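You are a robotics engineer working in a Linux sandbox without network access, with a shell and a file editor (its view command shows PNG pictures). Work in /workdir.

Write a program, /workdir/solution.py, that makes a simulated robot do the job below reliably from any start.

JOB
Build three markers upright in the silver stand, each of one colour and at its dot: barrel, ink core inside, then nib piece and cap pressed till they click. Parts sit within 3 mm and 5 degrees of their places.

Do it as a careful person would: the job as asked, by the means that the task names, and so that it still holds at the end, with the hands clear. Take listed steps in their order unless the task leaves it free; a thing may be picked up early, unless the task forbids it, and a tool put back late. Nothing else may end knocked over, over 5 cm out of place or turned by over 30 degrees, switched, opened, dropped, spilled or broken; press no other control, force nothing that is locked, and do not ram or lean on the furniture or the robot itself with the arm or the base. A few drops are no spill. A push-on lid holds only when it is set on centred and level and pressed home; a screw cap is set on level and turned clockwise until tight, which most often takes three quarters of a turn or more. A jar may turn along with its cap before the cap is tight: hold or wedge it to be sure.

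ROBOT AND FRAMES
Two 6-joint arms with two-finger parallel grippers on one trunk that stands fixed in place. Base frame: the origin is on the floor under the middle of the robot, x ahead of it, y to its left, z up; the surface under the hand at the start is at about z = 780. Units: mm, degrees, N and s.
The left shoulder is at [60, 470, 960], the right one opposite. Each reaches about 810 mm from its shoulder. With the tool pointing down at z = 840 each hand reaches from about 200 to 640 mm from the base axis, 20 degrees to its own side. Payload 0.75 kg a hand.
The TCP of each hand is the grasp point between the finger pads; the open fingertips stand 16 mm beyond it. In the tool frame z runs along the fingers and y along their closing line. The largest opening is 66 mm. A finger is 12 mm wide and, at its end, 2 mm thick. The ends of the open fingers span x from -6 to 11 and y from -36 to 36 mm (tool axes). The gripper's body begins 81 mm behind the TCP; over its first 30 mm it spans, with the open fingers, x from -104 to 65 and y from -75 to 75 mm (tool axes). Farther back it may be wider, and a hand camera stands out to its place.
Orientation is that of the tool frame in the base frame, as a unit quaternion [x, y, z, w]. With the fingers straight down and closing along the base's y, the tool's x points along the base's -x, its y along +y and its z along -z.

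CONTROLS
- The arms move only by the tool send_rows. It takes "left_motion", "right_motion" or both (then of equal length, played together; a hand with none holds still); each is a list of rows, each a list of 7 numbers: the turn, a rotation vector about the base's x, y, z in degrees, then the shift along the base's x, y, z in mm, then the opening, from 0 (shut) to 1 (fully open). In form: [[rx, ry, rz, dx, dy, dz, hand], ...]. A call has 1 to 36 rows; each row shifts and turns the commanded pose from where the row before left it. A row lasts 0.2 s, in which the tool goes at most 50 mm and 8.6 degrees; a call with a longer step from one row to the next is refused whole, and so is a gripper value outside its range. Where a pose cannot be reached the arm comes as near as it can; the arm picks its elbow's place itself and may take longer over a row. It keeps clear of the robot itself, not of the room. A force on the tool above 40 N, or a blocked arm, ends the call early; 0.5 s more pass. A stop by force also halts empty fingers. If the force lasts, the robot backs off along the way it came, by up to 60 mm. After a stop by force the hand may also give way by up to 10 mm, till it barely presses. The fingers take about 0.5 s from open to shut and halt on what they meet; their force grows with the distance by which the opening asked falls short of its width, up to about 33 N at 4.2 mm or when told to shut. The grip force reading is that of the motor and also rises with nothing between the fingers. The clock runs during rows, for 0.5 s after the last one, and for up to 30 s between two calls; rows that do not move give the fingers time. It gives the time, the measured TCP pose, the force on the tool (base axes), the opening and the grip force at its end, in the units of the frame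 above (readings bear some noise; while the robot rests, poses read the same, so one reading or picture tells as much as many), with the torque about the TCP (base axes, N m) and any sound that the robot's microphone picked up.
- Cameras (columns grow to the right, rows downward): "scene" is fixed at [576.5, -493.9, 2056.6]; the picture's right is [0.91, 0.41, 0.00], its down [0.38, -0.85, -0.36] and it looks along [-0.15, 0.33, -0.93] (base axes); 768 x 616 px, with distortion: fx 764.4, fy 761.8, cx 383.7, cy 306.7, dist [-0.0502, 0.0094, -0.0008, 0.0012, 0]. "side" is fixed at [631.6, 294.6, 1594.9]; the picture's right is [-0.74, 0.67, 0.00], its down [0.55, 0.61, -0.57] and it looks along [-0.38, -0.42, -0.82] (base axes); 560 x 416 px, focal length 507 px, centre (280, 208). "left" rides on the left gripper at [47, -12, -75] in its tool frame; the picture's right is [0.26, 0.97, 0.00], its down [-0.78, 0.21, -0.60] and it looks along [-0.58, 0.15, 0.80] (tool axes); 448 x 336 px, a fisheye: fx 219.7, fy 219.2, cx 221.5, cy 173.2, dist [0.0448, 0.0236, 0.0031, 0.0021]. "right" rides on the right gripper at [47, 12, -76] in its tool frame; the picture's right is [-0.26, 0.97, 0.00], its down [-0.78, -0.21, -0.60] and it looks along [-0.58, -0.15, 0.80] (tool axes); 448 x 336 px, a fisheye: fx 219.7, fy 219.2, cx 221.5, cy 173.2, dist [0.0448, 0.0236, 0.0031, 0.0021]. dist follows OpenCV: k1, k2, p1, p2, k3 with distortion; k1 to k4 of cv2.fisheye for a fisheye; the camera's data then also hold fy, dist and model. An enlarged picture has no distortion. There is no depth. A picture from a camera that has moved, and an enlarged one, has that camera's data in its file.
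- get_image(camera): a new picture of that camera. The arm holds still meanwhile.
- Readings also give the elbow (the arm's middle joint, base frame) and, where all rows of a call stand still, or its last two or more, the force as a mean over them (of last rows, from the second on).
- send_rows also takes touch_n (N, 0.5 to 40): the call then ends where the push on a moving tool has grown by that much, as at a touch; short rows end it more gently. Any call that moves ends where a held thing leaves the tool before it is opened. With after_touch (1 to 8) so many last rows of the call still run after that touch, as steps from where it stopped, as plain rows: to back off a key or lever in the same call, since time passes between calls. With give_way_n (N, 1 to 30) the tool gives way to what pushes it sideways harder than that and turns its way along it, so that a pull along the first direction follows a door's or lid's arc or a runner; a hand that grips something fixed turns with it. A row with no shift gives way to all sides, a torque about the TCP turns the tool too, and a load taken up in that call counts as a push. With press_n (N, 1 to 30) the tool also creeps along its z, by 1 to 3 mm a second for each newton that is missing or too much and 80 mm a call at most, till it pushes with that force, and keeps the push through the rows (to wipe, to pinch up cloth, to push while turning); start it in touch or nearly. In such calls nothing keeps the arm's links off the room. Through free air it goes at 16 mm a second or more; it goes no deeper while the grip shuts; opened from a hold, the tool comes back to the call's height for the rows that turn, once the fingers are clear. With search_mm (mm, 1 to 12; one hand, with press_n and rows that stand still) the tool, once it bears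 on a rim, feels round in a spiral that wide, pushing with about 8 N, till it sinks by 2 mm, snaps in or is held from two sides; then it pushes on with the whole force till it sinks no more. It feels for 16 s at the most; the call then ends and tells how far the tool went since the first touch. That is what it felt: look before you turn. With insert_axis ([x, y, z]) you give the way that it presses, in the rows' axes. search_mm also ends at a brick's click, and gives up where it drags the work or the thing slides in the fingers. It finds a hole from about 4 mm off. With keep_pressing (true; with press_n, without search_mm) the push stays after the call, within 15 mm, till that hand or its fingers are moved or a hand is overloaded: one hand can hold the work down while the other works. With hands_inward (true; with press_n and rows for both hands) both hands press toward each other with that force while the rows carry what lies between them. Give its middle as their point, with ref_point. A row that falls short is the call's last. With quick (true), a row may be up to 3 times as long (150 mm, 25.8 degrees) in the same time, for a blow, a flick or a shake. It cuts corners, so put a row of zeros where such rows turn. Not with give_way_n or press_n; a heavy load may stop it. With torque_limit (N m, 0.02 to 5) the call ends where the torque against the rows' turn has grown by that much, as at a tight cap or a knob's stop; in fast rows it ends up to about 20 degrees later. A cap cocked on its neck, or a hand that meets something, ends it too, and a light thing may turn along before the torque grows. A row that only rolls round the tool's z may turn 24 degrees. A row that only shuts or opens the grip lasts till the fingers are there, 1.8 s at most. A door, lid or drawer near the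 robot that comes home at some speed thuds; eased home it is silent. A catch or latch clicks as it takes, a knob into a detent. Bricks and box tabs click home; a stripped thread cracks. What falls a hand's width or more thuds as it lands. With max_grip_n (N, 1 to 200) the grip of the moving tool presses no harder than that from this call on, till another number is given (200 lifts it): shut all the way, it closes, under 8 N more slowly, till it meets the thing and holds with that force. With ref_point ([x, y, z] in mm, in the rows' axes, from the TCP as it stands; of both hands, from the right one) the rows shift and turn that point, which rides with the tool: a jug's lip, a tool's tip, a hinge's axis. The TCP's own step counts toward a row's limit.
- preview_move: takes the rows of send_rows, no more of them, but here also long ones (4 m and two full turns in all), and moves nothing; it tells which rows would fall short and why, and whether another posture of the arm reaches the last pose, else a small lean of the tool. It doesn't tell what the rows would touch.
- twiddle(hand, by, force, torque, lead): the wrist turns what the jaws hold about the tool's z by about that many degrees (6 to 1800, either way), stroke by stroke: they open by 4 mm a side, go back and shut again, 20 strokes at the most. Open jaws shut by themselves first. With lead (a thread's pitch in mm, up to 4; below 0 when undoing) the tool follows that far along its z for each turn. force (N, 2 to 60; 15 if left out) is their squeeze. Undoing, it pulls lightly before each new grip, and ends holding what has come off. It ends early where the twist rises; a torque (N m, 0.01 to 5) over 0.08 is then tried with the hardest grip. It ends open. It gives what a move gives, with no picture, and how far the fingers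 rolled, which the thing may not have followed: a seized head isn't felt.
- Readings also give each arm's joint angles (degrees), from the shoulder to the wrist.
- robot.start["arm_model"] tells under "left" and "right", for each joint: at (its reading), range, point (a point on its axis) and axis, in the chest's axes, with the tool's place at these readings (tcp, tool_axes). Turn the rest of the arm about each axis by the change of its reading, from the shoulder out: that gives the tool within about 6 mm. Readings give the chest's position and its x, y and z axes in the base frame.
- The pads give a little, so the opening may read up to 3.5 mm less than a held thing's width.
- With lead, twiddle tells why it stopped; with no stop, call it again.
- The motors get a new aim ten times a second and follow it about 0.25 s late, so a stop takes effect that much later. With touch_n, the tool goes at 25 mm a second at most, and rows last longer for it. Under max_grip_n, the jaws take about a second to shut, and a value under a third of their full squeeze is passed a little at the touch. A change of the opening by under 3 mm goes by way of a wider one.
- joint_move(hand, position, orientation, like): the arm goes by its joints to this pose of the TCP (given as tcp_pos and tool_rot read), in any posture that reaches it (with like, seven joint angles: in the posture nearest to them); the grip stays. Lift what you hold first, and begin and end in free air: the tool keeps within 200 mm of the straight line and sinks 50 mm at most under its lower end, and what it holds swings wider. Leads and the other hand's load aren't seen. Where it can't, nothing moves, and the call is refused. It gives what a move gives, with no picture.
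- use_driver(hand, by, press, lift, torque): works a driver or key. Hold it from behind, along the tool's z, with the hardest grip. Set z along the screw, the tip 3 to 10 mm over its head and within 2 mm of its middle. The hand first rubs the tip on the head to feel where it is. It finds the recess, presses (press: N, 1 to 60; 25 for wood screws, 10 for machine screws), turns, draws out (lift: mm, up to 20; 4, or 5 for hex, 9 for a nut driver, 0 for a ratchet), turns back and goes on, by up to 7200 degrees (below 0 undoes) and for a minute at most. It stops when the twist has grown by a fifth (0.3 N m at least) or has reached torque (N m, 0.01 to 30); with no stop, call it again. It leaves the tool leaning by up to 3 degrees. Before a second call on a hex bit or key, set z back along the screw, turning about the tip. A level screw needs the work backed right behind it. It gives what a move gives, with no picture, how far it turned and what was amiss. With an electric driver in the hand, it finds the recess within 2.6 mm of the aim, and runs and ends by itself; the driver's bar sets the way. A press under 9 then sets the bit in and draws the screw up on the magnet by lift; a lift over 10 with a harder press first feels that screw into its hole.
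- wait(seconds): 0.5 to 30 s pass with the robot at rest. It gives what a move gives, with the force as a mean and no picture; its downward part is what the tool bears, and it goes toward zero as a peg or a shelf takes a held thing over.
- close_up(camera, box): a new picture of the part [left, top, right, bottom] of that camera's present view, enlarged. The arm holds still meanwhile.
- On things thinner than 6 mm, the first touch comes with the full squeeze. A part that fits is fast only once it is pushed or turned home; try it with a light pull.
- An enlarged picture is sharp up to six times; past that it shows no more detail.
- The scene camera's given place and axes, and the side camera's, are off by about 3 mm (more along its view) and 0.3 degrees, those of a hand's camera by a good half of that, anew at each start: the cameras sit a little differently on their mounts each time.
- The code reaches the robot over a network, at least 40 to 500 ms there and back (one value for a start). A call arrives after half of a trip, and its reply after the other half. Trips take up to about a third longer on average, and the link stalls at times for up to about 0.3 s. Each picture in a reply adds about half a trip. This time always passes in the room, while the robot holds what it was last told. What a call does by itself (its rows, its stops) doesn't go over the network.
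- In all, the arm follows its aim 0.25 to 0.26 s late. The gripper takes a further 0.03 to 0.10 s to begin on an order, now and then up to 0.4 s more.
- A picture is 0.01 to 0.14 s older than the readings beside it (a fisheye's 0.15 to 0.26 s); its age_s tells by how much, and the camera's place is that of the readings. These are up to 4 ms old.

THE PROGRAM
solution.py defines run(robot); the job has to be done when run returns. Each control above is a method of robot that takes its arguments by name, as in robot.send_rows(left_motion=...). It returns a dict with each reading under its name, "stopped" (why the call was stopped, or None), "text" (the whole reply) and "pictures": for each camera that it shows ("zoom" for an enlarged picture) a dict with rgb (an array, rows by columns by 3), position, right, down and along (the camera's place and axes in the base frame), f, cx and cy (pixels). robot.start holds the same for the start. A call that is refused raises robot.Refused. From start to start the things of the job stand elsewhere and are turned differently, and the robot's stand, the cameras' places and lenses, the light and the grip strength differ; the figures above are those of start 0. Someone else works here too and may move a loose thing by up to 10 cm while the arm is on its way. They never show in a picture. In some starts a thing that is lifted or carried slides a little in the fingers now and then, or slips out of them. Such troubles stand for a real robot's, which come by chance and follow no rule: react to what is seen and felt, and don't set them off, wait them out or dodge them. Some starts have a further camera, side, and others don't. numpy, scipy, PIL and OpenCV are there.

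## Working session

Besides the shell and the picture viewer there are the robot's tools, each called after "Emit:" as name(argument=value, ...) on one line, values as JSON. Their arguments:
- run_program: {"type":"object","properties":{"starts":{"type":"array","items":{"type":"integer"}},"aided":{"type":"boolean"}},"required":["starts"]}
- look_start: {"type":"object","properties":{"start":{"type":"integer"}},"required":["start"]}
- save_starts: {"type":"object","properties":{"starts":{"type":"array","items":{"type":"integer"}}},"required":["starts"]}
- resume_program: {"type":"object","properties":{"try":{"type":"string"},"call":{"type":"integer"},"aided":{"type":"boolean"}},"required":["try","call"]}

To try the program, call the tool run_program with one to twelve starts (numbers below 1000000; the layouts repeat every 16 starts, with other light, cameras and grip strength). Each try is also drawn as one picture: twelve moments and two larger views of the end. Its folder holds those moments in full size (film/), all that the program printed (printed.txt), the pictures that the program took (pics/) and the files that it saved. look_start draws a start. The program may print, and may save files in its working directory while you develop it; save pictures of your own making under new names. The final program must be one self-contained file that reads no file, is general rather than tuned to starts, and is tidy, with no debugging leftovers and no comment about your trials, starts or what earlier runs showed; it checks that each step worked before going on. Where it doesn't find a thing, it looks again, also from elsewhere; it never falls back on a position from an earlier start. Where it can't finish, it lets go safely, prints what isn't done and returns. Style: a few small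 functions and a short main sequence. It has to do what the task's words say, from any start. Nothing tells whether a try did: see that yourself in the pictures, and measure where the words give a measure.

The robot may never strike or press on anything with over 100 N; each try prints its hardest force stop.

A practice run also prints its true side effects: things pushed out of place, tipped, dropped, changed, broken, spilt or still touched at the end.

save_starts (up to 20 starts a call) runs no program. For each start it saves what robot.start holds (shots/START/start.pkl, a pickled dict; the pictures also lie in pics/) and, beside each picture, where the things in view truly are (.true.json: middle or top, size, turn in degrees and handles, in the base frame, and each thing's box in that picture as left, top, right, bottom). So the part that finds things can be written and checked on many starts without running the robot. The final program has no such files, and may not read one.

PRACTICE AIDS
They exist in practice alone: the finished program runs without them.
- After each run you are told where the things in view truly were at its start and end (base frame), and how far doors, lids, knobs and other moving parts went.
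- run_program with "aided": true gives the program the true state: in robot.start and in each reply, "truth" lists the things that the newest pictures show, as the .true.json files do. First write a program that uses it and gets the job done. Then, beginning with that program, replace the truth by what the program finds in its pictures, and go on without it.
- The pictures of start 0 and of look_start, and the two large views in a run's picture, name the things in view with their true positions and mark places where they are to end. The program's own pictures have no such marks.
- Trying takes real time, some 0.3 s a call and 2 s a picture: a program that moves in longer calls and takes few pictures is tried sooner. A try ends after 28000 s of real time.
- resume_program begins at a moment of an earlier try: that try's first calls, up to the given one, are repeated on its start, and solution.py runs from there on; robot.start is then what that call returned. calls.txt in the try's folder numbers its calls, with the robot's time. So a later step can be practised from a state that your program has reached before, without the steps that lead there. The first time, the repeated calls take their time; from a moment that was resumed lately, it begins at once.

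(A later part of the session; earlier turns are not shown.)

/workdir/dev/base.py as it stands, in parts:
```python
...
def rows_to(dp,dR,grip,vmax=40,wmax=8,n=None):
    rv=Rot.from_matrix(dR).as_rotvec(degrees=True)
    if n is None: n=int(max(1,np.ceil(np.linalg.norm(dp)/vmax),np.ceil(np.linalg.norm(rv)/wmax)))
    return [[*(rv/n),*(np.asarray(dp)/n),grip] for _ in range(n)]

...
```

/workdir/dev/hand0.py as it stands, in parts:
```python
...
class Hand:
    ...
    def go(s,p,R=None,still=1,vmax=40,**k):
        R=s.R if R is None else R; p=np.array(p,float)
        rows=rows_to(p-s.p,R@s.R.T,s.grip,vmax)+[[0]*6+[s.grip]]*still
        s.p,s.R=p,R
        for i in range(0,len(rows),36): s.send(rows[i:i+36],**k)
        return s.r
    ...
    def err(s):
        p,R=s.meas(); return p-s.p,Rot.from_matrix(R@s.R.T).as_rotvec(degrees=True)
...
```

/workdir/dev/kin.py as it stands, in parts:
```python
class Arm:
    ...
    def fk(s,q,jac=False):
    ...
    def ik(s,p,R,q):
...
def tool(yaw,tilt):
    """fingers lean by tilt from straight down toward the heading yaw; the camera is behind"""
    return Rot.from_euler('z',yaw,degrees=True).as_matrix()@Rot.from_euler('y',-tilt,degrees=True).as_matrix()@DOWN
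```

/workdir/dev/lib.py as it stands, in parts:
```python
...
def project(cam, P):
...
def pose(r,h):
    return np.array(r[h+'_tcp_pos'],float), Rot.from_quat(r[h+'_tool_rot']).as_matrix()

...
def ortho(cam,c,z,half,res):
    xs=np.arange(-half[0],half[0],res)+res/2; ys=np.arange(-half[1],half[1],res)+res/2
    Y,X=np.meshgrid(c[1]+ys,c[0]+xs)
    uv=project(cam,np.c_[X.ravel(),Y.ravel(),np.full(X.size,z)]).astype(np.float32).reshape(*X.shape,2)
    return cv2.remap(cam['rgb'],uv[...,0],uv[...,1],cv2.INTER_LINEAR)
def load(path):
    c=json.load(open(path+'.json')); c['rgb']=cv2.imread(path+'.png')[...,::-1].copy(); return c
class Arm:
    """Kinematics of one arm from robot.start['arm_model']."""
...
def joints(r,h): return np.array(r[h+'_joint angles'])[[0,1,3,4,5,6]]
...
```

```bash
cd /workdir/dev; cat > pnp1.py <<'EOF'
from lib import *
from scipy.optimize import least_squares
import sys
def moved(cam,x):
    R=Rot.from_rotvec(x[3:],degrees=True).as_matrix(); c=dict(cam)
    c['position']=np.asarray(cam['position'])+x[:3]
    for k in ('right','down','along'): c[k]=R@np.asarray(cam[k])
    return c
def spots(cam,S,half=(70,130),res=.5):
    o=ortho(cam,S,825,half,res)
    g=o.min(2).astype(np.float32)
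    bg=cv2.morphologyEx(g,cv2.MORPH_CLOSE,cv2.getStructuringElement(cv2.MORPH_ELLIPSE,(41,41)))
    lo=cv2.erode(g,np.ones((21,21)))
    m=((g<(bg+lo)/2)&(bg-g>20)).astype(np.uint8)
    n,l,st,ce=cv2.connectedComponentsWithStats(m); out=[]
    for i in range(1,n):
        a=st[i,4]*res*res
        if 90<a<260 and st[i,4]>.68*st[i,2]*st[i,3] and .7<st[i,2]/st[i,3]<1.4: out.append(np.r_[ce[i][::-1]*res+res/2-half+S[:2],825])
    return np.array(out)
def fit(cam,S):
    M=S+np.array([[x,y,0] for x in(-16,8) for y in(-55,0,55)])
    P=spots(cam,S); best=None
    if len(P)<4: return None
    for i in range(len(P)):
        for j in range(len(P)):
            for a,b in((0,2),(3,5),(0,1),(1,2)):
                u=P[j]-P[i]; v=M[b]-M[a]
                if i==j: continue
                z=complex(*u[:2])/complex(*v[:2])
                if abs(z-1)>.25: continue
                w=(M[:,0]-M[a,0]+1j*(M[:,1]-M[a,1]))*z+complex(*P[i,:2])
                D=np.abs(w[:,None]-(P[:,0]+1j*P[:,1])); sc=np.minimum(D.min(1),7).sum()
                if best is None or sc<best[0]: best=sc,D
    D=best[1]; ok=D.min(1)<7
    if ok.sum()<5: return None
    x=np.zeros(6); uv=project(cam,P[D.argmin(1)[ok]])
    for it in range(3):
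        s=least_squares(lambda x:(project(moved(cam,x),M[ok])-uv).ravel(),x); x=s.x
        c=moved(cam,x); P=spots(c,S,(40,90),.4); D=np.linalg.norm(M[:,None]-P,axis=2); ok=D.min(1)<2; uv=project(c,P[D.argmin(1)[ok]])
    return x,np.sqrt(np.mean(s.fun**2)),ok.sum()
if __name__=='__main__':
  L=pickle.load(open(sys.argv[1]+'/log.pkl','rb')); S=np.array([float(sys.argv[2]),float(sys.argv[3]),825])
  for e in L:
    if e[0]!='pic': continue
    _,h,tag,cam,r,cp,cR=e
    try: f=fit(cam,S)
    except Exception as ex: f=None
    if f is None: print(h,tag,'none'); continue
    x=f[0]; p,R=pose(r,h); dR=Rot.from_rotvec(x[3:],degrees=True).as_matrix()
    dt=cam['position']+x[:3]+dR@(p-cam['position'])-p
    az=np.radians(joints(r,h)[0])*(1 if h=='right' else -1); A=Rot.from_euler('z',-az).as_matrix()
    print(h,tag,'tcp err(radial,tang,z)',A@dt,'rot',A@x[3:],'rms %.2f n %d'%f[1:],joints(r,h))
EOF
python3 pnp1.py ../runs/005_start14 465 0
```

```text
right (45, 0, -40, 960) tcp err(radial,tang,z) [0.68 2.12 1.89] rot [ 0.59 -1.31 -1.75] rms 0.05 n 6 [ 49.1  56.3  15.3   0.7 107.7   4.3]
right (45, 0, -40, 880) tcp err(radial,tang,z) [-0.38  1.88  1.22] rot [-0.1  -0.94 -2.57] rms 0.21 n 6 [49.1 52.6 43.3  0.7 86.2  4.2]
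right (45, 0, -80, 880) tcp err(radial,tang,z) [ 0.11  2.01 -0.51] rot [-0.04 -1.44 -2.57] rms 0.03 n 6 [49.4 41.4 63.8  0.7 76.9  4.2]
right (45, 0, -40, 880) tcp err(radial,tang,z) [-0.01  1.59 -0.  ] rot [ 0.26 -1.29 -2.3 ] rms 0.05 n 5 [49.4 50.4 43.3  0.7 86.1  4.2]
right (45, 20, 0, 880) tcp err(radial,tang,z) [-0.76  0.39  1.41] rot [ 0.64 -1.55 -2.44] rms 0.03 n 5 [49.4 45.3 59.2 -0.6 58.   4.3]
right (45, 20, 0, 920) tcp err(radial,tang,z) [-0.5   0.73  1.51] rot [ 1.16 -1.11 -2.33] rms 0.07 n 6 [49.4 44.3 54.  -0.7 64.5  4.3]
right (45, 20, 0, 880) tcp err(radial,tang,z) [-0.73  0.34  1.52] rot [ 0.85 -1.4  -2.43] rms 0.04 n 5 [49.4 44.1 59.2 -0.7 58.   4.5]
right (45, 40, 0, 920) tcp err(radial,tang,z) [-1.96 -0.46  2.14] rot [ 1.24 -1.62 -2.33] rms 0.04 n 5 [50.  32.4 80.9 -5.3 29.4  8.7]
right (45, -15, -80, 920) tcp err(radial,tang,z) [-0.19  2.85 -0.88] rot [-0.3  -1.12 -1.93] rms 0.05 n 6 [ 49.2  57.5  22.7   2.2 114.7   4.6]
right (0, 0, -60, 920) none
right (90, 0, -60, 920) tcp err(radial,tang,z) [0.76 3.66 0.38] rot [ 0.21 -1.17 -2.26] rms 0.04 n 6 [ 49.4  45.4  46.7   0.9  89.9 -40.6]
right (45, 0, -40, 880) tcp err(radial,tang,z) [-0.51  2.5   0.67] rot [-0.3  -1.21 -2.41] rms 0.10 n 6 [49.3 50.5 42.8  0.9 86.8  4. ]
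right  tcp err(radial,tang,z) [-0.79  2.23  0.28] rot [-0.26 -1.19 -2.42] rms 0.19 n 6 [49.3 50.5 42.8  0.9 86.8  4. ]
right  none
left (-45, 0, -40, 960) tcp err(radial,tang,z) [1.92 0.66 0.03] rot [ 0.42 -0.65 -2.68] rms 0.04 n 6 [ 49.1  55.7  16.6   0.8 107.6   4.4]
left (-45, 0, -40, 880) tcp err(radial,tang,z) [2.43 1.15 0.81] rot [ 0.4  -0.25 -2.45] rms 0.13 n 6 [49.2 51.6 44.4  0.8 86.2  4.4]
left (-45, 0, -80, 880) tcp err(radial,tang,z) [ 2.62  1.5  -0.69] rot [ 0.22 -0.56 -2.71] rms 0.06 n 6 [49.5 40.4 64.4  0.8 77.2  4.5]
left (-45, 0, -40, 880) tcp err(radial,tang,z) [ 2.5   1.06 -0.32] rot [ 0.54 -0.76 -2.71] rms 0.04 n 6 [49.4 48.4 46.2  0.8 85.4  4.4]
left (-45, 20, 0, 880) tcp err(radial,tang,z) [2.91 1.25 1.11] rot [ 1.47 -0.78 -2.56] rms 0.03 n 5 [49.4 43.6 61.5 -0.6 57.2  4.4]
left (-45, 20, 0, 920) tcp err(radial,tang,z) [1.88 0.83 1.09] rot [ 1.66 -0.86 -2.51] rms 0.02 n 5 [49.4 42.  57.1 -0.6 63.2  4.4]
left (-45, 20, 0, 880) tcp err(radial,tang,z) [2.19 0.96 1.2 ] rot [ 1.69 -0.9  -2.58] rms 0.04 n 5 [49.4 42.  61.2 -0.7 57.3  4.5]
left (-45, 40, 0, 920) tcp err(radial,tang,z) [1.84 1.12 2.12] rot [ 2.08 -0.53 -2.22] rms 0.04 n 5 [49.7 31.4 82.  -4.8 29.1  7.8]
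left (-45, -15, -80, 920) tcp err(radial,tang,z) [ 2.07  1.21 -1.14] rot [-0.53 -0.7  -2.65] rms 0.03 n 6 [ 49.2  54.7  27.8   2.1 112.3   4.7]
left (0, 0, -60, 920) none
left (-90, 0, -60, 920) tcp err(radial,tang,z) [ 2.06 -2.16 -0.64] rot [ 0.54 -0.84 -2.67] rms 0.04 n 5 [ 49.3  43.8  49.    1.1  89.  -40.5]
left (-45, 0, -40, 880) tcp err(radial,tang,z) [ 2.63  1.28 -0.01] rot [ 0.38 -0.59 -2.75] rms 0.08 n 6 [49.2 49.  45.4  0.9 86.1  4. ]
left  tcp err(radial,tang,z) [ 2.29  0.71 -0.41] rot [ 0.55 -0.73 -2.77] rms 0.04 n 6 [49.2 49.  45.4  0.9 86.1  4. ]
left  none
```

```bash
cd /workdir
cat > dev/e3.py <<'EOF'
def run(robot):
    H=Hand(robot,'right')
    robot.send_rows(left_motion=rows_to(np.array([0,250,0]),np.eye(3),1))
    p=np.array([430,-50,950.]);R=tool(48,20)
    H.r=robot.joint_move(hand='right',position=list(p),orientation=list(Rot.from_matrix(R).as_quat()))
    print(H.r['text']); H.p,H.R=p,R
    H.go(p,still=3); print(H.err())
    q=H.arm.ik(p,R,joints(H.r,'right')); print(q)
    out=[]
    for j,st in enumerate([.12,.3,.3,.3,.3,.4]):
        for s in [1]*10+[-1]*16+[0]*2+[1]*6:
            q[j]+=s*st
            H.go(*H.arm.fk(q),still=0)
            out.append((j,q.copy(),{a:b for a,b in H.r.items()}))
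    pickle.dump((out,robot.start['arm_model']),open('fr.pkl','wb'))
    for d in ([10,0,0],[0,0,-20],[0,0,0],[0,0,5]):
        p=H.p+d
        H.r=robot.joint_move(hand='right',position=list(p),orientation=list(Rot.from_matrix(R).as_quat())); H.p,H.R=p,R
        print(d,H.r['t'],H.err(),H.r['right_wrist_force'])
EOF
cat dev/base.py dev/kin.py dev/hand0.py dev/e3.py > solution.py
```

```text
(no output)
```

Emit:
run_program(starts=[14])

```text
start 14: the program ran to its end; ended at 190 s after 211 calls; force stops 0; side effects: none; picture: runs/006_start14/film.png
truly, at the start (base frame, mm): red marker barrel middle [505.0, 170.0, 841.0], turned -90.0 degrees; red ink core middle [505.0, -222.0, 830.0], turned -90.0 degrees; purple marker barrel middle [505.0, 222.0, 841.0], turned -90.0 degrees; purple ink core middle [505.0, -118.0, 830.0], turned -90.0 degrees; blue marker barrel middle [505.0, 118.0, 841.0], turned -90.0 degrees; blue ink core middle [505.0, -170.0, 830.0], turned -90.0 degrees; red nib piece middle [375.0, 273.0, 798.0], turned 95.0 degrees; red marker cap middle [401.0, -57.0, 808.0], turned -42.0 degrees; purple nib piece middle [412.0, 63.0, 809.0], turned 11.0 degrees; purple marker cap middle [341.0, -139.0, 798.0], turned 33.0 degrees; blue nib piece middle [446.0, 160.0, 809.0], turned -58.0 degrees; blue marker cap middle [432.0, -205.0, 808.0], turned -148.0 degrees; marker stand middle [465.0, 0.0, 808.0], turned -90.0 degrees; marker parts board middle [450.0, 0.0, 796.0], turned -90.0 degrees; dark green fine tip cap middle [659.0, 222.0, 787.0], turned 54.0 degrees; light green marker middle [676.0, -96.0, 790.0], turned 157.0 degrees
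truly, at the end (base frame, mm): red marker barrel middle [505.0, 170.0, 841.0], turned -90.0 degrees; red ink core middle [505.0, -222.0, 830.0], turned -90.0 degrees; purple marker barrel middle [505.0, 222.0, 841.0], turned -90.0 degrees; purple ink core middle [505.0, -118.0, 830.0], turned -90.0 degrees; blue marker barrel middle [505.0, 118.0, 841.0], turned -90.0 degrees; blue ink core middle [505.0, -170.0, 830.0], turned -90.0 degrees; red nib piece middle [375.0, 273.0, 798.0], turned 95.0 degrees; red marker cap middle [401.0, -57.0, 808.0], turned -42.0 degrees; purple nib piece middle [412.0, 63.0, 809.0], turned 11.0 degrees; purple marker cap middle [341.0, -139.0, 798.0], turned 33.0 degrees; blue nib piece middle [446.0, 160.0, 809.0], turned -58.0 degrees; blue marker cap middle [432.0, -205.0, 808.0], turned -148.0 degrees; marker stand middle [465.0, 0.0, 808.0], turned -90.0 degrees; marker parts board middle [450.0, 0.0, 796.0], turned -90.0 degrees; light green marker middle [676.0, -96.0, 790.0], turned 157.0 degrees; grid paper pad middle [696.0, -8.0, 782.0], turned -92.0 degrees
truly, parts that move: spray button slides from 0 (shut) to 6 (open) mm: -0 at the start, -0 to -0 on the way, -0 at the end
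t: 3.6
left_tcp_pos: [326.4, 389.6, 1017.1]
left_tool_rot: [0.002, 1.0, 0.0, -0.01]
left_wrist_force: [4.9, -1.6, 1.2]
left_torque: [-0.01, -0.03, 0.03]
left_finger_gap: 66.1
left_grasp_force: 0.0
left_joint angles: [16.6, -13.9, 0.0, 113.2, 0.3, 81.7, 16.3]
left_elbow: [50.5, 474.2, 1265.3]
right_tcp_pos: [427.4, -49.8, 947.0]
right_tool_rot: [-0.401, 0.901, 0.068, 0.153]
right_wrist_force: [0.5, 0.8, 2.0]
right_torque: [-0.05, 0.12, -0.02]
right_finger_gap: 66.0
right_grasp_force: 0.1
right_joint angles: [48.9, 29.1, 0.0, 72.0, -0.3, 59.7, 1.0]
right_elbow: [190.4, -320.6, 1192.6]
chest position: [0.1, 0.1, 959.9]
chest axes: [[1.0, 0.0, 0.0], [0.0, 1.0, 0.0], [0.0, 0.0, 1.0]]
(array([-2.4,  0.2, -3.6]), array([-0.59,  0.58, -0.01]))
[48.71 28.81 72.02 -0.28 59.23  0.77]
[10, 0, 0] 186.9 (array([-2.7, -1.7, -7.1]), array([-0.73,  0.5 ,  0.22])) [-4.7, -5.5, -1.1]
[0, 0, -20] 187.9 (array([-1.6, -0.3, -2.2]), array([-0.58,  0.45,  0.23])) [0.2, 0.5, 2.4]
[0, 0, 0] 188.8 (array([-1.7, -0.5, -2.9]), array([-0.58,  0.45,  0.23])) [0.8, 1.1, 2.8]
[0, 0, 5] 189.7 (array([-2.3, -1.5, -8.7]), array([-0.92,  0.66,  0.22])) [-4.2, -4.2, -0.1]
```

```bash
cd /workdir/dev; python3 -c "import matplotlib; print(matplotlib.__version__)"; cat > fr1.py <<'EOF'
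from lib import *
out,m=pickle.load(open('../runs/006_start14/fr.pkl','rb'))
a=Arm(m['right'],np.array([0,0,960.]))
def qest(a,r,h):
    q=joints(r,h); p,R=pose(r,h); pp,RR,J,_=a.fk(q,True)
    e=np.r_[p-pp,Rot.from_matrix(R@RR.T).as_rotvec(degrees=True)]
    W=np.r_[[1/.1]*3,[1/.04]*3]; A=np.vstack([J*W[:,None],np.eye(6)/.035])
    return q+np.linalg.lstsq(A,np.r_[e*W,np.zeros(6)],rcond=None)[0],J
for j in range(6):
    c=np.array([o[1][j] for o in out if o[0]==j]); Q=[qest(a,o[2],'right') for o in out if o[0]==j]
    q=np.array([x[0][j] for x in Q])
    tau=np.array([(x[1].T@np.r_[np.array(o[2]['right_wrist_force'])/1000*180/np.pi,o[2]['right_torque']])[j] for x,o in zip(Q,[o for o in out if o[0]==j])])
    print('joint',j,'K fit',np.polyfit(c-q,tau,1), 'res',np.std(tau-np.polyval(np.polyfit(c-q,tau,1),c-q)))
    print(' q  ',q-c[0]); print(' c-q',c-q)
print([round(float(np.linalg.norm(o[2]['right_tcp_pos']-a.fk(joints(o[2],'right'))[0])),1) for o in out[::10]])
EOF
python3 fr1.py
```

```text
joint 0 K fit [-0.4  -0.07] res 0.3348824412773923
 q   [ 0.12  0.11  0.23  0.24  0.33  0.43  0.65  0.67  0.79  0.84  0.85  0.85  0.8   0.71  0.56  0.42  0.25  0.18  0.18  0.18 -0.03 -0.16 -0.19 -0.41 -0.52 -0.71
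 -0.73 -0.73 -0.75 -0.73 -0.6  -0.57 -0.33 -0.32]
 c-q [-0.12  0.01  0.01  0.12  0.15  0.17  0.07  0.17  0.17  0.24  0.11 -0.01 -0.08 -0.11 -0.08 -0.06 -0.01 -0.06 -0.18 -0.3  -0.21 -0.2  -0.29 -0.19 -0.2  -0.13
 -0.11 -0.11  0.03  0.13  0.12  0.21  0.09  0.2 ]
joint 1 K fit [-0.45 -0.62] res 0.5495361167302009
 q   [0.59 0.67 0.69 1.29 1.32 1.7  1.86 2.17 2.44 3.08 3.09 3.09 3.09 3.09 3.07 3.09 3.07 3.01 2.92 2.58 2.29 2.01 1.74 1.5  1.21 0.88 0.63 0.58 0.59 0.56 0.53
 0.52 0.53 0.53]
 c-q [-0.59 -0.37 -0.09 -0.39 -0.12 -0.2  -0.06 -0.07 -0.04 -0.38 -0.69 -0.99 -1.29 -1.59 -1.87 -2.19 -2.47 -2.71 -2.92 -2.88 -2.89 -2.91 -2.94 -3.   -3.01 -2.98
 -2.73 -2.68 -2.39 -2.06 -1.73 -1.42 -1.13 -0.83]
joint 2 K fit [-3.2  -0.84] res 0.9356658859796966
 q   [ 0.18  0.59  0.98  0.99  1.47  1.7   1.9   2.39  2.59  2.6   2.64  2.66  2.26  1.98  1.65  1.49  1.29  0.89  0.56  0.36 -0.06 -0.13 -0.64 -0.82 -1.12 -1.7
 -1.74 -1.8  -1.8  -1.63 -0.84 -0.76 -0.12 -0.11]
 c-q [-0.18 -0.29 -0.38 -0.09 -0.27 -0.2  -0.1  -0.29 -0.19  0.1  -0.24 -0.56 -0.46 -0.48 -0.45 -0.59 -0.69 -0.59 -0.56 -0.66 -0.54 -0.77 -0.56 -0.68 -0.68 -0.4
 -0.36 -0.3   0.    0.13 -0.36 -0.14 -0.48 -0.19]
joint 3 K fit [-0.15 -0.  ] res 0.07292827191466615
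 q   [-0.53  0.01  0.66  0.69  0.67  1.4   1.39  1.79  1.79  2.42  2.37  2.17  2.01  1.83  1.48  1.22  0.81  0.55  0.44 -0.32 -0.57 -0.81 -1.01 -1.24 -1.42 -1.6
 -1.75 -1.75 -1.81 -1.7  -1.69 -1.01 -1.04 -0.41]
 c-q [ 0.53  0.29 -0.06  0.21  0.53  0.1   0.41  0.31  0.61  0.28  0.03 -0.07 -0.21 -0.33 -0.28 -0.32 -0.21 -0.25 -0.44  0.02 -0.03 -0.09 -0.19 -0.26 -0.38 -0.5
 -0.35 -0.35  0.01  0.2   0.49  0.11  0.44  0.11]
joint 4 K fit [-0.33  0.1 ] res 0.40359272107991484
 q   [-0.08 -0.08  0.5   0.68  0.89  1.09  1.56  1.68  1.96  2.28  2.46  2.07  2.06  1.74  1.37  1.29  1.18  0.97  0.62  0.2  -0.14 -0.55 -0.53 -1.09 -1.24 -1.61
 -1.61 -1.62 -1.81 -1.61 -1.24 -1.12 -0.76 -0.4 ]
 c-q [ 0.08  0.38  0.1   0.22  0.31  0.41  0.24  0.42  0.44  0.42 -0.06  0.03 -0.26 -0.24 -0.17 -0.39 -0.58 -0.67 -0.62 -0.5  -0.46 -0.35 -0.67 -0.41 -0.56 -0.49
 -0.49 -0.48  0.01  0.11  0.04  0.22  0.16  0.1 ]
joint 5 K fit [-0.06 -0.01] res 0.021988775221034523
 q   [-0.2   0.23  0.64  1.02  1.41  1.82  2.2   2.65  3.04  3.42  3.43  2.86  2.44  2.05  2.01  1.72  1.34  1.01  0.17  0.14 -0.49 -1.04 -1.28 -1.55 -1.78 -2.69
 -2.68 -2.68 -2.46 -2.18 -1.86 -1.38 -1.06 -0.78]
 c-q [ 0.2   0.17  0.16  0.18  0.19  0.18  0.2   0.15  0.16  0.18 -0.23 -0.06 -0.04 -0.05 -0.41 -0.52 -0.54 -0.61 -0.17 -0.54 -0.31 -0.16 -0.32 -0.45 -0.62 -0.11
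 -0.12 -0.12  0.06  0.18  0.26  0.18  0.26  0.38]
[0.7, 0.3, 0.1, 0.4, 0.6, 0.7, 0.9, 0.7, 0.4, 0.6, 0.4, 0.4, 0.6, 0.5, 0.5, 0.6, 0.3, 0.4, 0.6, 0.5, 0.7]Traceback (most recent call last):
  File "<string>", line 1, in <module>
    import matplotlib; print(matplotlib.__version__)
    ^^^^^^^^^^^^^^^^^
ModuleNotFoundError: No module named 'matplotlib'
```

```bash
cd /workdir
cat > dev/hand1.py <<'EOF'
LOG=[]
SH={'left':np.array([60,470,960.]),'right':np.array([60,-470,960.])}
class Hand:
    def __init__(s,robot,h,model=None):
        s.robot=robot;s.h=h;s.r=robot.start
        s.arm=Arm((model or robot.start['arm_model'])[h],np.array([0,0,960.]))
        s.p,s.R=pose(s.r,h); s.grip=1.
        s.c=s.arm.ik(s.p,s.R,joints(s.r,h))
        s.lead=np.array([[.15,-.2,-.2,.35,.3,.2],[-.2,-2.5,-.6,-.3,-.5,-.35]])
    def q(s):
        q=joints(s.r,s.h); p,R=pose(s.r,s.h); pp,RR,J,_=s.arm.fk(q,True)
        e=np.r_[p-pp,Rot.from_matrix(R@RR.T).as_rotvec(degrees=True)]
        W=np.r_[[1/.1]*3,[1/.04]*3]; A=np.vstack([J*W[:,None],np.eye(6)/.035])
        return q+np.linalg.lstsq(A,np.r_[e*W,np.zeros(6)],rcond=None)[0]
    def send(s,rows,**k):
        q0=s.q()
        s.r=s.robot.send_rows(**{s.h+'_motion':[[float(x) for x in r] for r in rows]},**k)
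        if s.r['stopped']: print('STOP',s.r['stopped'])
        LOG.append(('send',s.h,rows,k,{a:b for a,b in s.r.items() if a!='pictures'},s.c.copy(),q0,s.q()))
        return s.r
    def play(s,cs,still=1,vmax=40,**k):
        rows=[]
        for c in cs:
            p,R=s.arm.fk(c); rows+=rows_to(p-s.p,R@s.R.T,s.grip,vmax); s.p,s.R,s.c=p,R,c
        rows+=[[0]*6+[s.grip]]*still
        for i in range(0,len(rows),36): s.send(rows[i:i+36],**k)
    def step(s,p,R,vmax=40,still=1,**k):
        """straight move with friction feed-forward"""
        q0=s.q(); p0,R0=s.arm.fk(q0); rv=Rot.from_matrix(R@R0.T).as_rotvec()
        n=int(max(1,np.ceil(np.linalg.norm(p-p0)/vmax),np.ceil(np.degrees(np.linalg.norm(rv))/7)))
        q=q0; off=s.c-q0; cs=[]; last=np.zeros(6)
        for i in range(1,n+1):
            qn=s.arm.ik(p0+(p-p0)*i/n,Rot.from_rotvec(rv*i/n).as_matrix()@R0,q)
            if qn is None or qn[2]<20: raise RuntimeError(f'unreachable {p} {qn}')
            d=qn-q; mv=np.abs(d)>np.array([.04,.04,.04,.08,.08,.2])/n
            off=np.where(mv,np.where(d>0,s.lead[0],s.lead[1]),off); last=np.where(mv,np.sign(d),last)
            cs.append(qn+off); q=qn
        s.play(cs,still,**k)
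        q1=s.q()
        for j in range(6):
            if last[j]*(q1[j]-q0[j])>.12 and not k:
                i=0 if last[j]>0 else 1; s.lead[i,j]+=.7*(s.c[j]-q1[j]-s.lead[i,j])
    def go(s,p,R,tol=1.,n=6,vmax=40,verbose=False):
        p=np.array(p,float)
        for i in range(n):
            s.step(p,R,vmax); e,a=s.err(p,R)
            if verbose: print('   ',i,e,a)
            if np.linalg.norm(e)<tol and np.linalg.norm(a)<max(.5,tol*.5): break
        return i+1,e,a
    def meas(s): return pose(s.r,s.h)
    def err(s,p0,R0):
        p,R=s.meas(); return p-p0,Rot.from_matrix(R@R0.T).as_rotvec(degrees=True)
    def jm(s,p,R):
        s.r=s.robot.joint_move(hand=s.h,position=[float(x) for x in p],orientation=list(Rot.from_matrix(R).as_quat()))
        s.p,s.R=np.array(p,float),R; s.c=s.arm.ik(s.p,R,joints(s.r,s.h))
    def pic(s,box=None,tag=''):
        r=s.robot.get_image(camera=s.h) if box is None else s.robot.close_up(camera=s.h,box=[int(b) for b in box])
        c=r['pictures'][s.h if box is None else 'zoom']
        LOG.append(('pic',s.h,tag,c,{a:b for a,b in s.r.items() if a!='pictures'},s.p.copy(),s.R.copy()))
        if box is None: s.cam=c
        return c
    def zoom(s,P,half,tag=''):
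        u,v=project(s.cam,P)[0]
        return s.pic([max(0,u-half),max(0,v-half),min(448,u+half),min(336,v+half)],tag)
    def setgrip(s,g,n=4,**k):
        s.grip=g; return s.send([[0]*6+[g]]*n,**k)
    def radial(s,p): return np.degrees(np.arctan2(*(np.array(p)-SH[s.h])[1::-1]))
def savelog(): pickle.dump(LOG,open('log.pkl','wb'))
def savepic(name,c): cv2.imwrite(name+'.png',c['rgb'][...,::-1])
EOF
cat > dev/e4.py <<'EOF'
def run(robot):
    tr={t['name']:t for t in robot.start['truth']}
    L,Rr=Hand(robot,'left'),Hand(robot,'right')
    L.jm([330,350,1040],tool(0,0)); Rr.jm([330,-350,1040],tool(0,0))
    def inspect(H,P,yaw,tilt,back,half,tag):
        P=np.array(P,float); R=tool(yaw,tilt); p=P-back*R@np.array([-.52,0,.85])
        H.go(p+[0,0,100],R,5,1)
        print(tag,H.go(p,R,.7,8,verbose=True))
        H.pic(); savepic(tag,H.zoom(P,half,tag))
        H.go(p+[0,0,100],R,5,1)
    inspect(L,tr['red nib piece']['centre'],-20,25,45,45,'nib_a')
    inspect(L,np.array(tr['purple marker barrel']['centre'])+[0,0,50],-40,10,30,40,'barrel_top')
    L.go([330,350,1040],tool(0,0),5,1)
    inspect(Rr,tr['blue marker cap']['centre'],0,25,45,45,'cap_a')
    inspect(Rr,tr['purple marker cap']['centre'],80,10,45,45,'cap_b')
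    inspect(Rr,np.array(tr['red ink core']['centre'])+[0,0,36],20,30,30,40,'core')
    inspect(Rr,np.array(tr['marker stand']['centre'])+[8,-55,17],40,0,40,40,'hole')
    print(L.lead,Rr.lead)
    savelog()
EOF
cat dev/base.py dev/kin.py dev/hand1.py dev/e4.py > solution.py
```

```text
(no output)
```

Emit:
run_program(starts=[11], aided=true)

```text
start 11: the program ran to its end; ended at 87 s after 68 calls; force stops 0; side effects: none; picture: runs/007_start11/film.png
truly, at the start (base frame, mm): red marker barrel middle [455.0, 20.0, 841.0], turned -90.0 degrees; red ink core middle [455.0, -372.0, 830.0], turned -90.0 degrees; purple marker barrel middle [455.0, 72.0, 841.0], turned -90.0 degrees; purple ink core middle [455.0, -268.0, 830.0], turned -90.0 degrees; blue marker barrel middle [455.0, -32.0, 841.0], turned -90.0 degrees; blue ink core middle [455.0, -320.0, 830.0], turned -90.0 degrees; red nib piece middle [302.0, 75.0, 809.0], turned -53.0 degrees; red marker cap middle [316.0, -226.0, 808.0], turned 148.0 degrees; purple nib piece middle [307.0, -121.0, 809.0], turned 82.0 degrees; purple marker cap middle [282.0, -296.0, 787.0], turned -90.0 degrees; blue nib piece middle [321.0, 41.0, 809.0], turned -147.0 degrees; blue marker cap middle [366.0, -420.0, 787.0], turned -5.0 degrees; marker stand middle [415.0, -150.0, 808.0], turned -90.0 degrees; marker parts board middle [400.0, -150.0, 796.0], turned -90.0 degrees; dark green fine tip cap middle [609.0, 72.0, 787.0], turned 54.0 degrees; light green marker middle [626.0, -246.0, 790.0], turned 157.0 degrees
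truly, at the end (base frame, mm): red marker barrel middle [455.0, 20.0, 841.0], turned -90.0 degrees; red ink core middle [455.0, -372.0, 830.0], turned -90.0 degrees; purple marker barrel middle [455.0, 72.0, 841.0], turned -90.0 degrees; purple ink core middle [455.0, -268.0, 830.0], turned -90.0 degrees; blue marker barrel middle [455.0, -32.0, 841.0], turned -90.0 degrees; blue ink core middle [455.0, -320.0, 830.0], turned -90.0 degrees; red nib piece middle [302.0, 75.0, 809.0], turned -53.0 degrees; red marker cap middle [316.0, -226.0, 808.0], turned 148.0 degrees; purple nib piece middle [307.0, -121.0, 809.0], turned 82.0 degrees; purple marker cap middle [282.0, -296.0, 787.0], turned -90.0 degrees; blue nib piece middle [321.0, 41.0, 809.0], turned -147.0 degrees; blue marker cap middle [366.0, -420.0, 787.0], turned -5.0 degrees; marker stand middle [415.0, -150.0, 808.0], turned -90.0 degrees; marker parts board middle [400.0, -150.0, 796.0], turned -90.0 degrees; light green marker middle [626.0, -246.0, 790.0], turned 157.0 degrees; grid paper pad middle [646.0, -158.0, 782.0], turned -92.0 degrees
truly, parts that move: spray button slides from 0 (shut) to 6 (open) mm: -0 at the start, -0 to -0 on the way, -0 at the end
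    0 [ 3.02 -3.08  4.72] [-0.94 -0.31 -0.02]
    1 [1.12 0.82 0.72] [-0.11  0.3   0.51]
    2 [ 0.92  0.92 -1.48] [-0.17  0.17  0.14]
    3 [1.22 1.22 1.82] [-0.23 -0.04  0.26]
    4 [-0.28  0.72 -0.38] [0.14 0.01 0.22]
    5 [-0.38  0.82 -0.68] [0.17 0.   0.11]
    6 [-0.68  1.22 -1.38] [ 0.32 -0.05 -0.11]
    7 [-0.38  0.42  0.62] [ 0.28 -0.04 -0.46]
nib_a (8, array([-0.38,  0.42,  0.62]), array([ 0.28, -0.04, -0.46]))
    0 [-1.34  1.18 -6.3 ] [ 0.5   0.64 -0.51]
    1 [ 1.46  0.68 -3.3 ] [ 0.25 -0.21  0.25]
    2 [ 0.36 -0.22  1.1 ] [ 0.03  0.1  -0.15]
    3 [-0.74  0.98 -2.  ] [ 0.1   0.31 -0.15]
    4 [ 0.66 -0.42  0.7 ] [-0.16 -0.08 -0.15]
    5 [-0.34  1.78 -1.1 ] [0.1  0.08 0.33]
    6 [0.16 1.68 0.3 ] [ 0.17  0.17 -0.14]
    7 [0.66 0.68 1.1 ] [ 0.03  0.1  -0.15]
barrel_top (8, array([0.66, 0.68, 1.1 ]), array([ 0.03,  0.1 , -0.15]))
    0 [ 4.77 -2.3   0.02] [ 0.07 -0.65 -0.34]
    1 [ 2.07  0.5  -0.98] [-0.06 -0.41 -0.25]
    2 [-0.23 -0.3  -0.68] [-0.14 -0.07  0.09]
    3 [-0.63  0.   -0.88] [ 0.14  0.18 -0.09]
    4 [ 0.47 -0.3   0.12] [ 0.11 -0.07  0.02]
cap_a (5, array([ 0.47, -0.3 ,  0.12]), array([ 0.11, -0.07,  0.02]))
    0 [1.36 1.04 2.09] [ 0.55  0.47 -0.55]
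    1 [-1.54  7.34  1.49] [2.51 0.5  0.86]
    2 [ 1.86 11.84  3.49] [ 3.01 -0.31  1.28]
    3 [-2.74 10.44  1.79] [2.65 0.29 1.25]
    4 [-3.74 10.44  1.39] [ 2.76  1.23 -2.1 ]
    5 [-2.44 10.74  2.39] [ 2.94  1.32 -3.4 ]
    6 [-1.34 11.14  1.89] [ 3.34  1.1  -4.07]
    7 [-2.24 10.64  1.79] [ 3.05  1.47 -4.21]
cap_b (8, array([-2.24, 10.64,  1.79]), array([ 3.05,  1.47, -4.21]))
    0 [-2.52 -0.02 -3.78] [ 0.03  0.61 -0.06]
    1 [1.78 0.18 0.92] [0.29 0.28 0.11]
    2 [ 0.78 -0.42  0.22] [0.09 0.11 0.07]
    3 [ 0.48 -0.32  0.12] [0.06 0.1  0.18]
core (4, array([ 0.48, -0.32,  0.12]), array([0.06, 0.1 , 0.18]))
    0 [-1.07 -1.03 -2.3 ] [-0.33  0.24 -0.01]
    1 [ 1.63  3.57 -0.1 ] [ 0.59 -0.27 -0.59]
    2 [-1.37 -0.23 -1.1 ] [-0.26  0.39 -0.01]
    3 [-0.47  0.27 -1.4 ] [-0.15  0.07  0.5 ]
    4 [-0.57  0.07 -1.4 ] [-0.15  0.07 -0.23]
    5 [1.43 1.57 1.9 ] [-0.07 -0.15  0.13]
    6 [1.43 1.27 0.1 ] [ 0.16 -0.43  0.13]
    7 [-0.37 -0.03 -1.5 ] [-0.11 -0.04  0.13]
hole (8, array([-0.37, -0.03, -1.5 ]), array([-0.11, -0.04,  0.13]))
[[-0.04 -0.2  -0.24  0.2   0.13  0.07]
 [-0.14 -1.7  -1.03 -0.04 -0.02  0.07]] [[ 0.01 -0.18  0.15  0.26  0.35  0.05]
 [-0.22 -2.21 -0.85  0.01 -0.17 -0.54]]
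```

```bash
cd /workdir; cat > dev/sheet.py <<'EOF'
import cv2,numpy as np,sys
def sheet(files,out='/workdir/view/a.png',cols=3,w=448,h=448,label=True):
    a=[]
    for f in files:
        im=cv2.imread(f) if isinstance(f,str) else f
        s=min(w/im.shape[1],h/im.shape[0]); im=cv2.resize(im,None,fx=s,fy=s,interpolation=cv2.INTER_AREA if s<1 else cv2.INTER_CUBIC)
        c=np.zeros((h,w,3),np.uint8); c[:im.shape[0],:im.shape[1]]=im[:h,:w]
        if label and isinstance(f,str): cv2.putText(c,f.split('/')[-1][:-4],(3,14),0,.5,(0,255,0),1)
        a.append(c)
    while len(a)%cols: a.append(np.zeros((h,w,3),np.uint8))
    cv2.imwrite(out,np.vstack([np.hstack(a[i:i+cols]) for i in range(0,len(a),cols)]))
if __name__=='__main__':
    sheet(sys.argv[4:],cols=int(sys.argv[1]),w=int(sys.argv[2]),h=int(sys.argv[3]))
EOF
python3 dev/sheet.py 3 448 448 runs/007_start11/{nib_a,barrel_top,cap_a,cap_b,core,hole}.png
```

```text
(no output)
```

View /workdir/view/a.png

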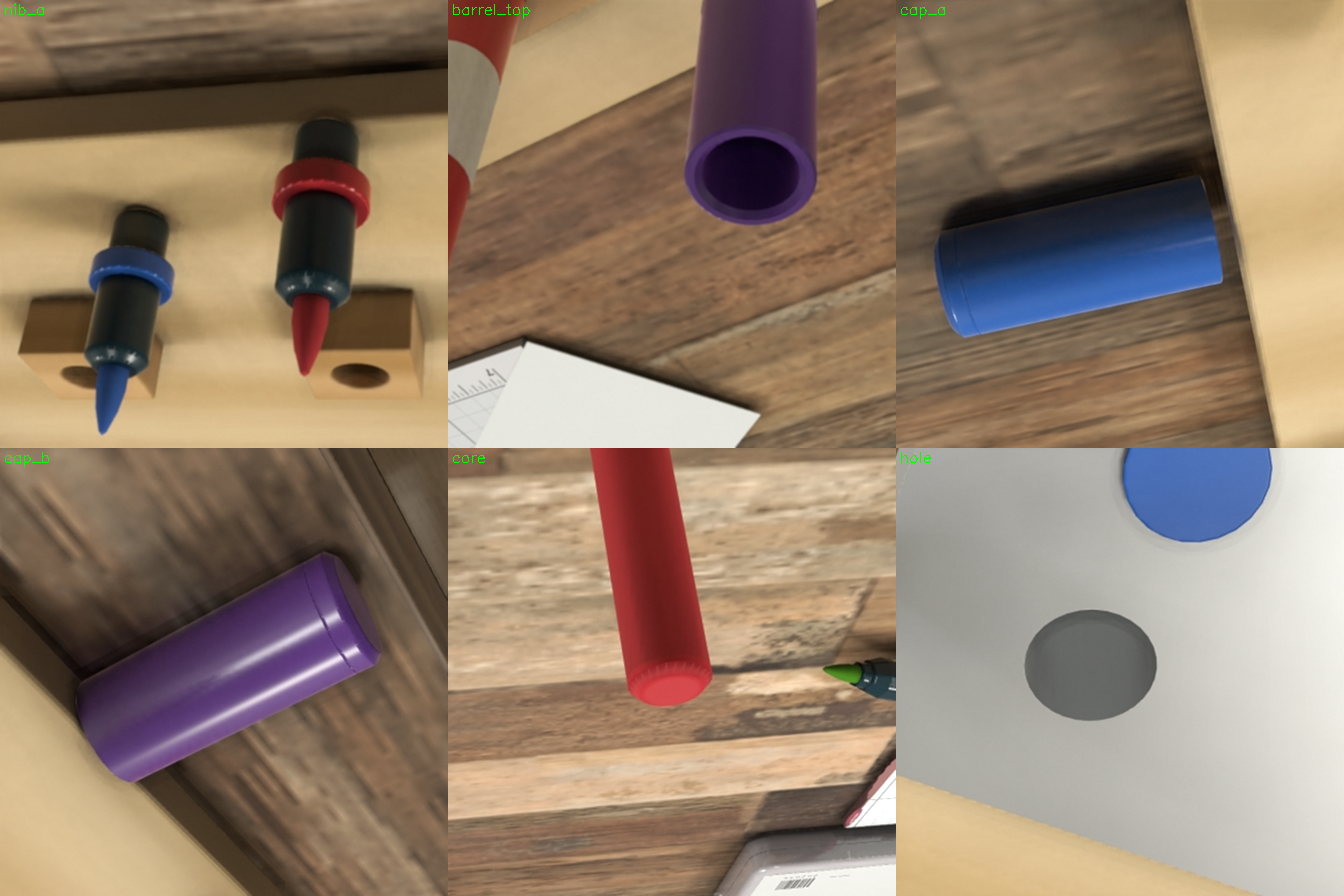

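```bash
cd /workdir/dev; python3 -c "
from lib import *
L=pickle.load(open('../runs/007_start11/log.pkl','rb'))
on=False
for e in L:
    if e[0]=='pic':
        if e[2]=='cap_a': on=True
        if e[2]=='cap_b': break
    elif on:
        r=e[4]; print(r['t'],e[5],e[5]-e[7],r['right_tcp_pos'],r['right_wrist_force'],r['right_torque'],[l for l in r['text'].split('\n') if not l.startswith(('left','right_','chest','t:'))])
"; cd ..; python3 dev/sheet.py 2 768 616 runs/007_start11/film/0[6-7]*.png
```

```text
46.6 [ 15.16 -23.86 145.48  -6.65  32.65  18.36] [ 0.15 -1.21 -0.92  0.11  0.26  0.24] [324.1, -412.2, 911.2] [0.6, -0.9, -5.1] [0.01, -0.15, 0.04] ["right joints allow a turn about the tool's z of: [150.0, -190.0]"]
49.9 [ 27.68 -16.15 134.21  15.54  55.02 -59.  ] [-0.34  0.36 -0.79  0.58  0.12 -0.99] [270.7, -310.0, 927.9] [-5.3, -1.3, -1.8] [0.02, -0.15, -0.03] ["right joints allow a turn about the tool's z of: [230.0, -110.0]"]
51.7 [ 27.41   0.4  143.64  17.08  30.98 -66.39] [ 0.21  0.15  0.59  0.61 -0.81 -0.48] [278.2, -324.2, 822.7] [1.4, -0.2, 2.8] [-0.01, 0.19, 0.01] ["right joints allow a turn about the tool's z of: [240.0, -110.0]"]
52.9 [ 27.45   0.45 143.99  21.34  30.37 -71.51] [ 0.13  0.08  0.4   0.72 -0.58 -0.72] [275.3, -317.9, 822.1] [1.8, 0.7, 3.1] [-0.06, 0.15, 0.04] ["right joints allow a turn about the tool's z of: [240.0, -100.0]"]
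54.0 [ 27.72  -1.03 142.75  21.34  30.34 -71.51] [-0.1  -1.42 -0.26  0.43 -0.34 -0.51] [278.7, -313.4, 824.1] [-1.8, -1.1, -3.3] [-0.04, 0.07, -0.01] ["right joints allow a turn about the tool's z of: [240.0, -100.0]"]
55.1 [ 27.76  -1.03 143.97  21.34  31.07 -71.51] [-0.25 -1.37  0.39  0.47  0.29 -0.8 ] [274.1, -314.8, 822.4] [2.1, 1.3, -1.9] [0.04, -0.17, -0.01] ["right joints allow a turn about the tool's z of: [240.0, -100.0]"]
56.3 [ 27.76  -1.04 143.94  21.34  31.07 -67.69] [-0.25 -1.39  0.32  0.34  0.09 -0.3 ] [273.1, -314.8, 822.0] [3.3, 1.3, -0.6] [-0.01, 0.06, 0.03] ["right joints allow a turn about the tool's z of: [240.0, -100.0]"]
57.5 [ 27.76  -1.06 143.13  21.34  31.01 -66.19] [-0.2  -1.35 -0.32  0.35 -0.   -0.1 ] [274.4, -314.5, 823.0] [-1.7, -0.9, -3.7] [0.05, -0.12, -0.02] ["right joints allow a turn about the tool's z of: [240.0, -110.0]"]
58.6 [ 27.76  -1.02 143.95  21.34  30.35 -65.6 ] [-0.1  -1.35  0.33 -0.26 -0.05  0.5 ] [275.5, -314.1, 822.5] [3.4, 1.8, -1.3] [-0.08, 0.16, 0.06] ["right joints allow a turn about the tool's z of: [240.0, -110.0]"]
59.8 [ 27.76  -1.02 143.2   21.34  31.03 -65.6 ] [-0.12 -1.36 -0.39  0.06  0.31  0.01] [274.6, -314.6, 822.4] [-1.7, -0.2, -2.6] [0.02, -0.13, -0.04] ["right joints allow a turn about the tool's z of: [240.0, -110.0]"]
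```

View /workdir/view/a.png

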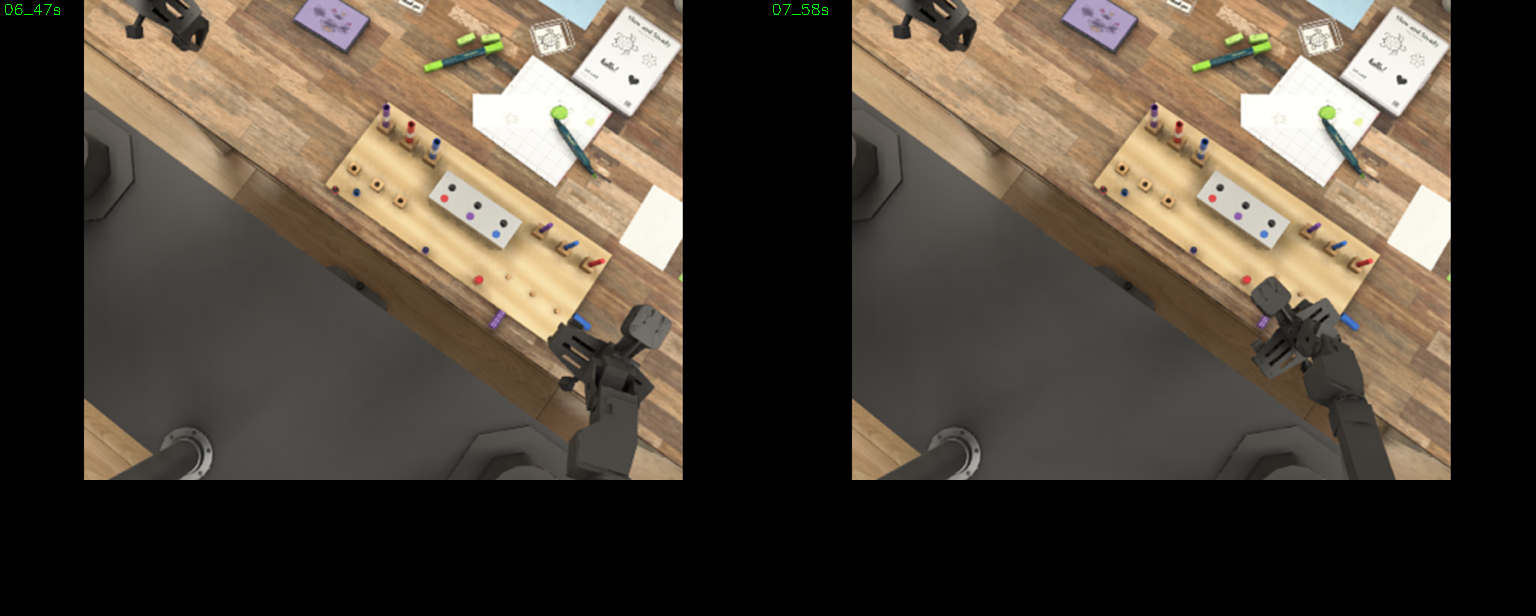

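```bash
cd /workdir/dev; python3 -c "
from lib import *
s=pickle.load(open('../shots/11/start.pkl','rb'))
A={h:Arm(s['arm_model'][h],np.array([0,0,960.])) for h in ('left','right')}
L=pickle.load(open('../runs/007_start11/log.pkl','rb'))
for e in L[::2]:
    if e[0]=='send':
        r=e[4]; h=e[1]; p,R=pose(r,h); pp,RR=A[h].fk(joints(r,h)); print(h,joints(r,h),p-pp,Rot.from_matrix(R@RR.T).as_rotvec(degrees=True))
"
```

```text
left [ 70.3   9.4 106.6 -24.9  50.2  64.1] [-0.26 -0.17  0.06] [ 0.03 -0.06 -0.12]
left [ 69.9  19.8 113.6 -34.1  34.9  76.7] [ 0.15  0.11 -0.22] [0.07 0.08 0.01]
left [ 69.9  19.6 113.8 -34.5  34.9  76.9] [-0.16 -0.28  0.  ] [-0.07 -0.03 -0.15]
left [ 70.2  19.9 113.8 -34.7  34.9  77. ] [ 0.09 -0.18 -0.42] [0.03 0.04 0.05]
left [ 70.2  19.8 113.7 -34.6  34.9  76.3] [-0.03  0.25 -0.26] [0.09 0.09 0.04]
left [45.9 31.2 54.9 -1.2 84.4  6. ] [0.06 0.08 0.36] [ 0.02  0.04 -0.01]
left [45.7 33.6 69.9 -1.4 66.7  6.3] [-0.   -0.22 -0.05] [-0.01 -0.09  0.02]
left [45.7 33.3 70.1 -1.  66.9  5.9] [-0.34 -0.01 -0.3 ] [-0.    0.13 -0.08]
left [45.7 33.2 70.2 -1.1 66.9  6.3] [0.1  0.3  0.22] [-0.02 -0.07  0.03]
left [45.6 33.3 69.6 -1.  67.3  5.7] [-0.27 -0.3   0.19] [-0.04  0.01  0.02]
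left [ 24.2 -12.8 106.3  -0.3  85.2  23.8] [ 0.19 -0.15 -0.22] [0.03 0.09 0.03]
right [ 14.4  -0.1 153.6 -75.6   6.4  88.9] [ 0.22 -0.18  0.26] [-0.08  0.    0.04]
right [ 15.1  -0.5 154.  -69.7   6.8  83.1] [0.06 0.27 0.21] [ 0.   -0.12 -0.04]
right [ 15.   -0.8 153.9 -66.8   6.7  80.2] [ 0.19 -0.18 -0.32] [ 0.02 -0.05 -0.08]
right [ 28.  -16.5 135.   15.   54.9 -58. ] [-0.07 -0.04 -0.02] [-0.08 -0.04  0.05]
right [ 27.3   0.4 143.6  20.6  30.9 -70.8] [-0.15  0.21  0.3 ] [ 0.    0.07 -0.  ]
right [ 28.    0.4 143.6  20.9  30.8 -70.7] [0.28 0.12 0.46] [-0.04 -0.15  0.05]
right [ 28.    0.3 143.4  21.   31.  -66.1] [-0.27 -0.46 -0.09] [-0.01  0.04 -0.05]
right [ 27.9   0.3 143.6  21.3  30.7 -65.6] [ 0.07 -0.16 -0.16] [-0.03  0.11  0.04]
right [ 11.6 -10.7 122.8   7.2  38.6 -12.6] [-0.08  0.1   0.36] [-0.04 -0.09  0.07]
right [ 11.    1.  131.9  15.4  18.3 -22.4] [-0.06 -0.11 -0.16] [ 0.01 -0.01  0.07]
right [ 11.1   0.8 132.3  14.9  17.9 -22.1] [-0.12 -0.16 -0.62] [0.04 0.02 0.03]
right [35.8 15.8 90.   0.3 74.7 -4.3] [-0.22  0.18  0.35] [0.04 0.08 0.01]
right [36.1 23.1 97.8  0.4 58.6 -3.6] [ 0.57 -0.14  0.1 ] [-0.02 -0.04 -0.04]
right [36.  23.1 98.1 -0.1 59.  -4.5] [-0.22  0.28  0.15] [ 0.01 -0.01 -0.01]
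right [36.  23.  97.5 -0.1 59.5 -4.1] [-0.05  0.33  0.01] [-0.03 -0.06  0.03]
right [36.  23.  98.3 -0.1 58.8 -4.1] [0.18 0.2  0.2 ] [-0.01 -0.03  0.03]
```

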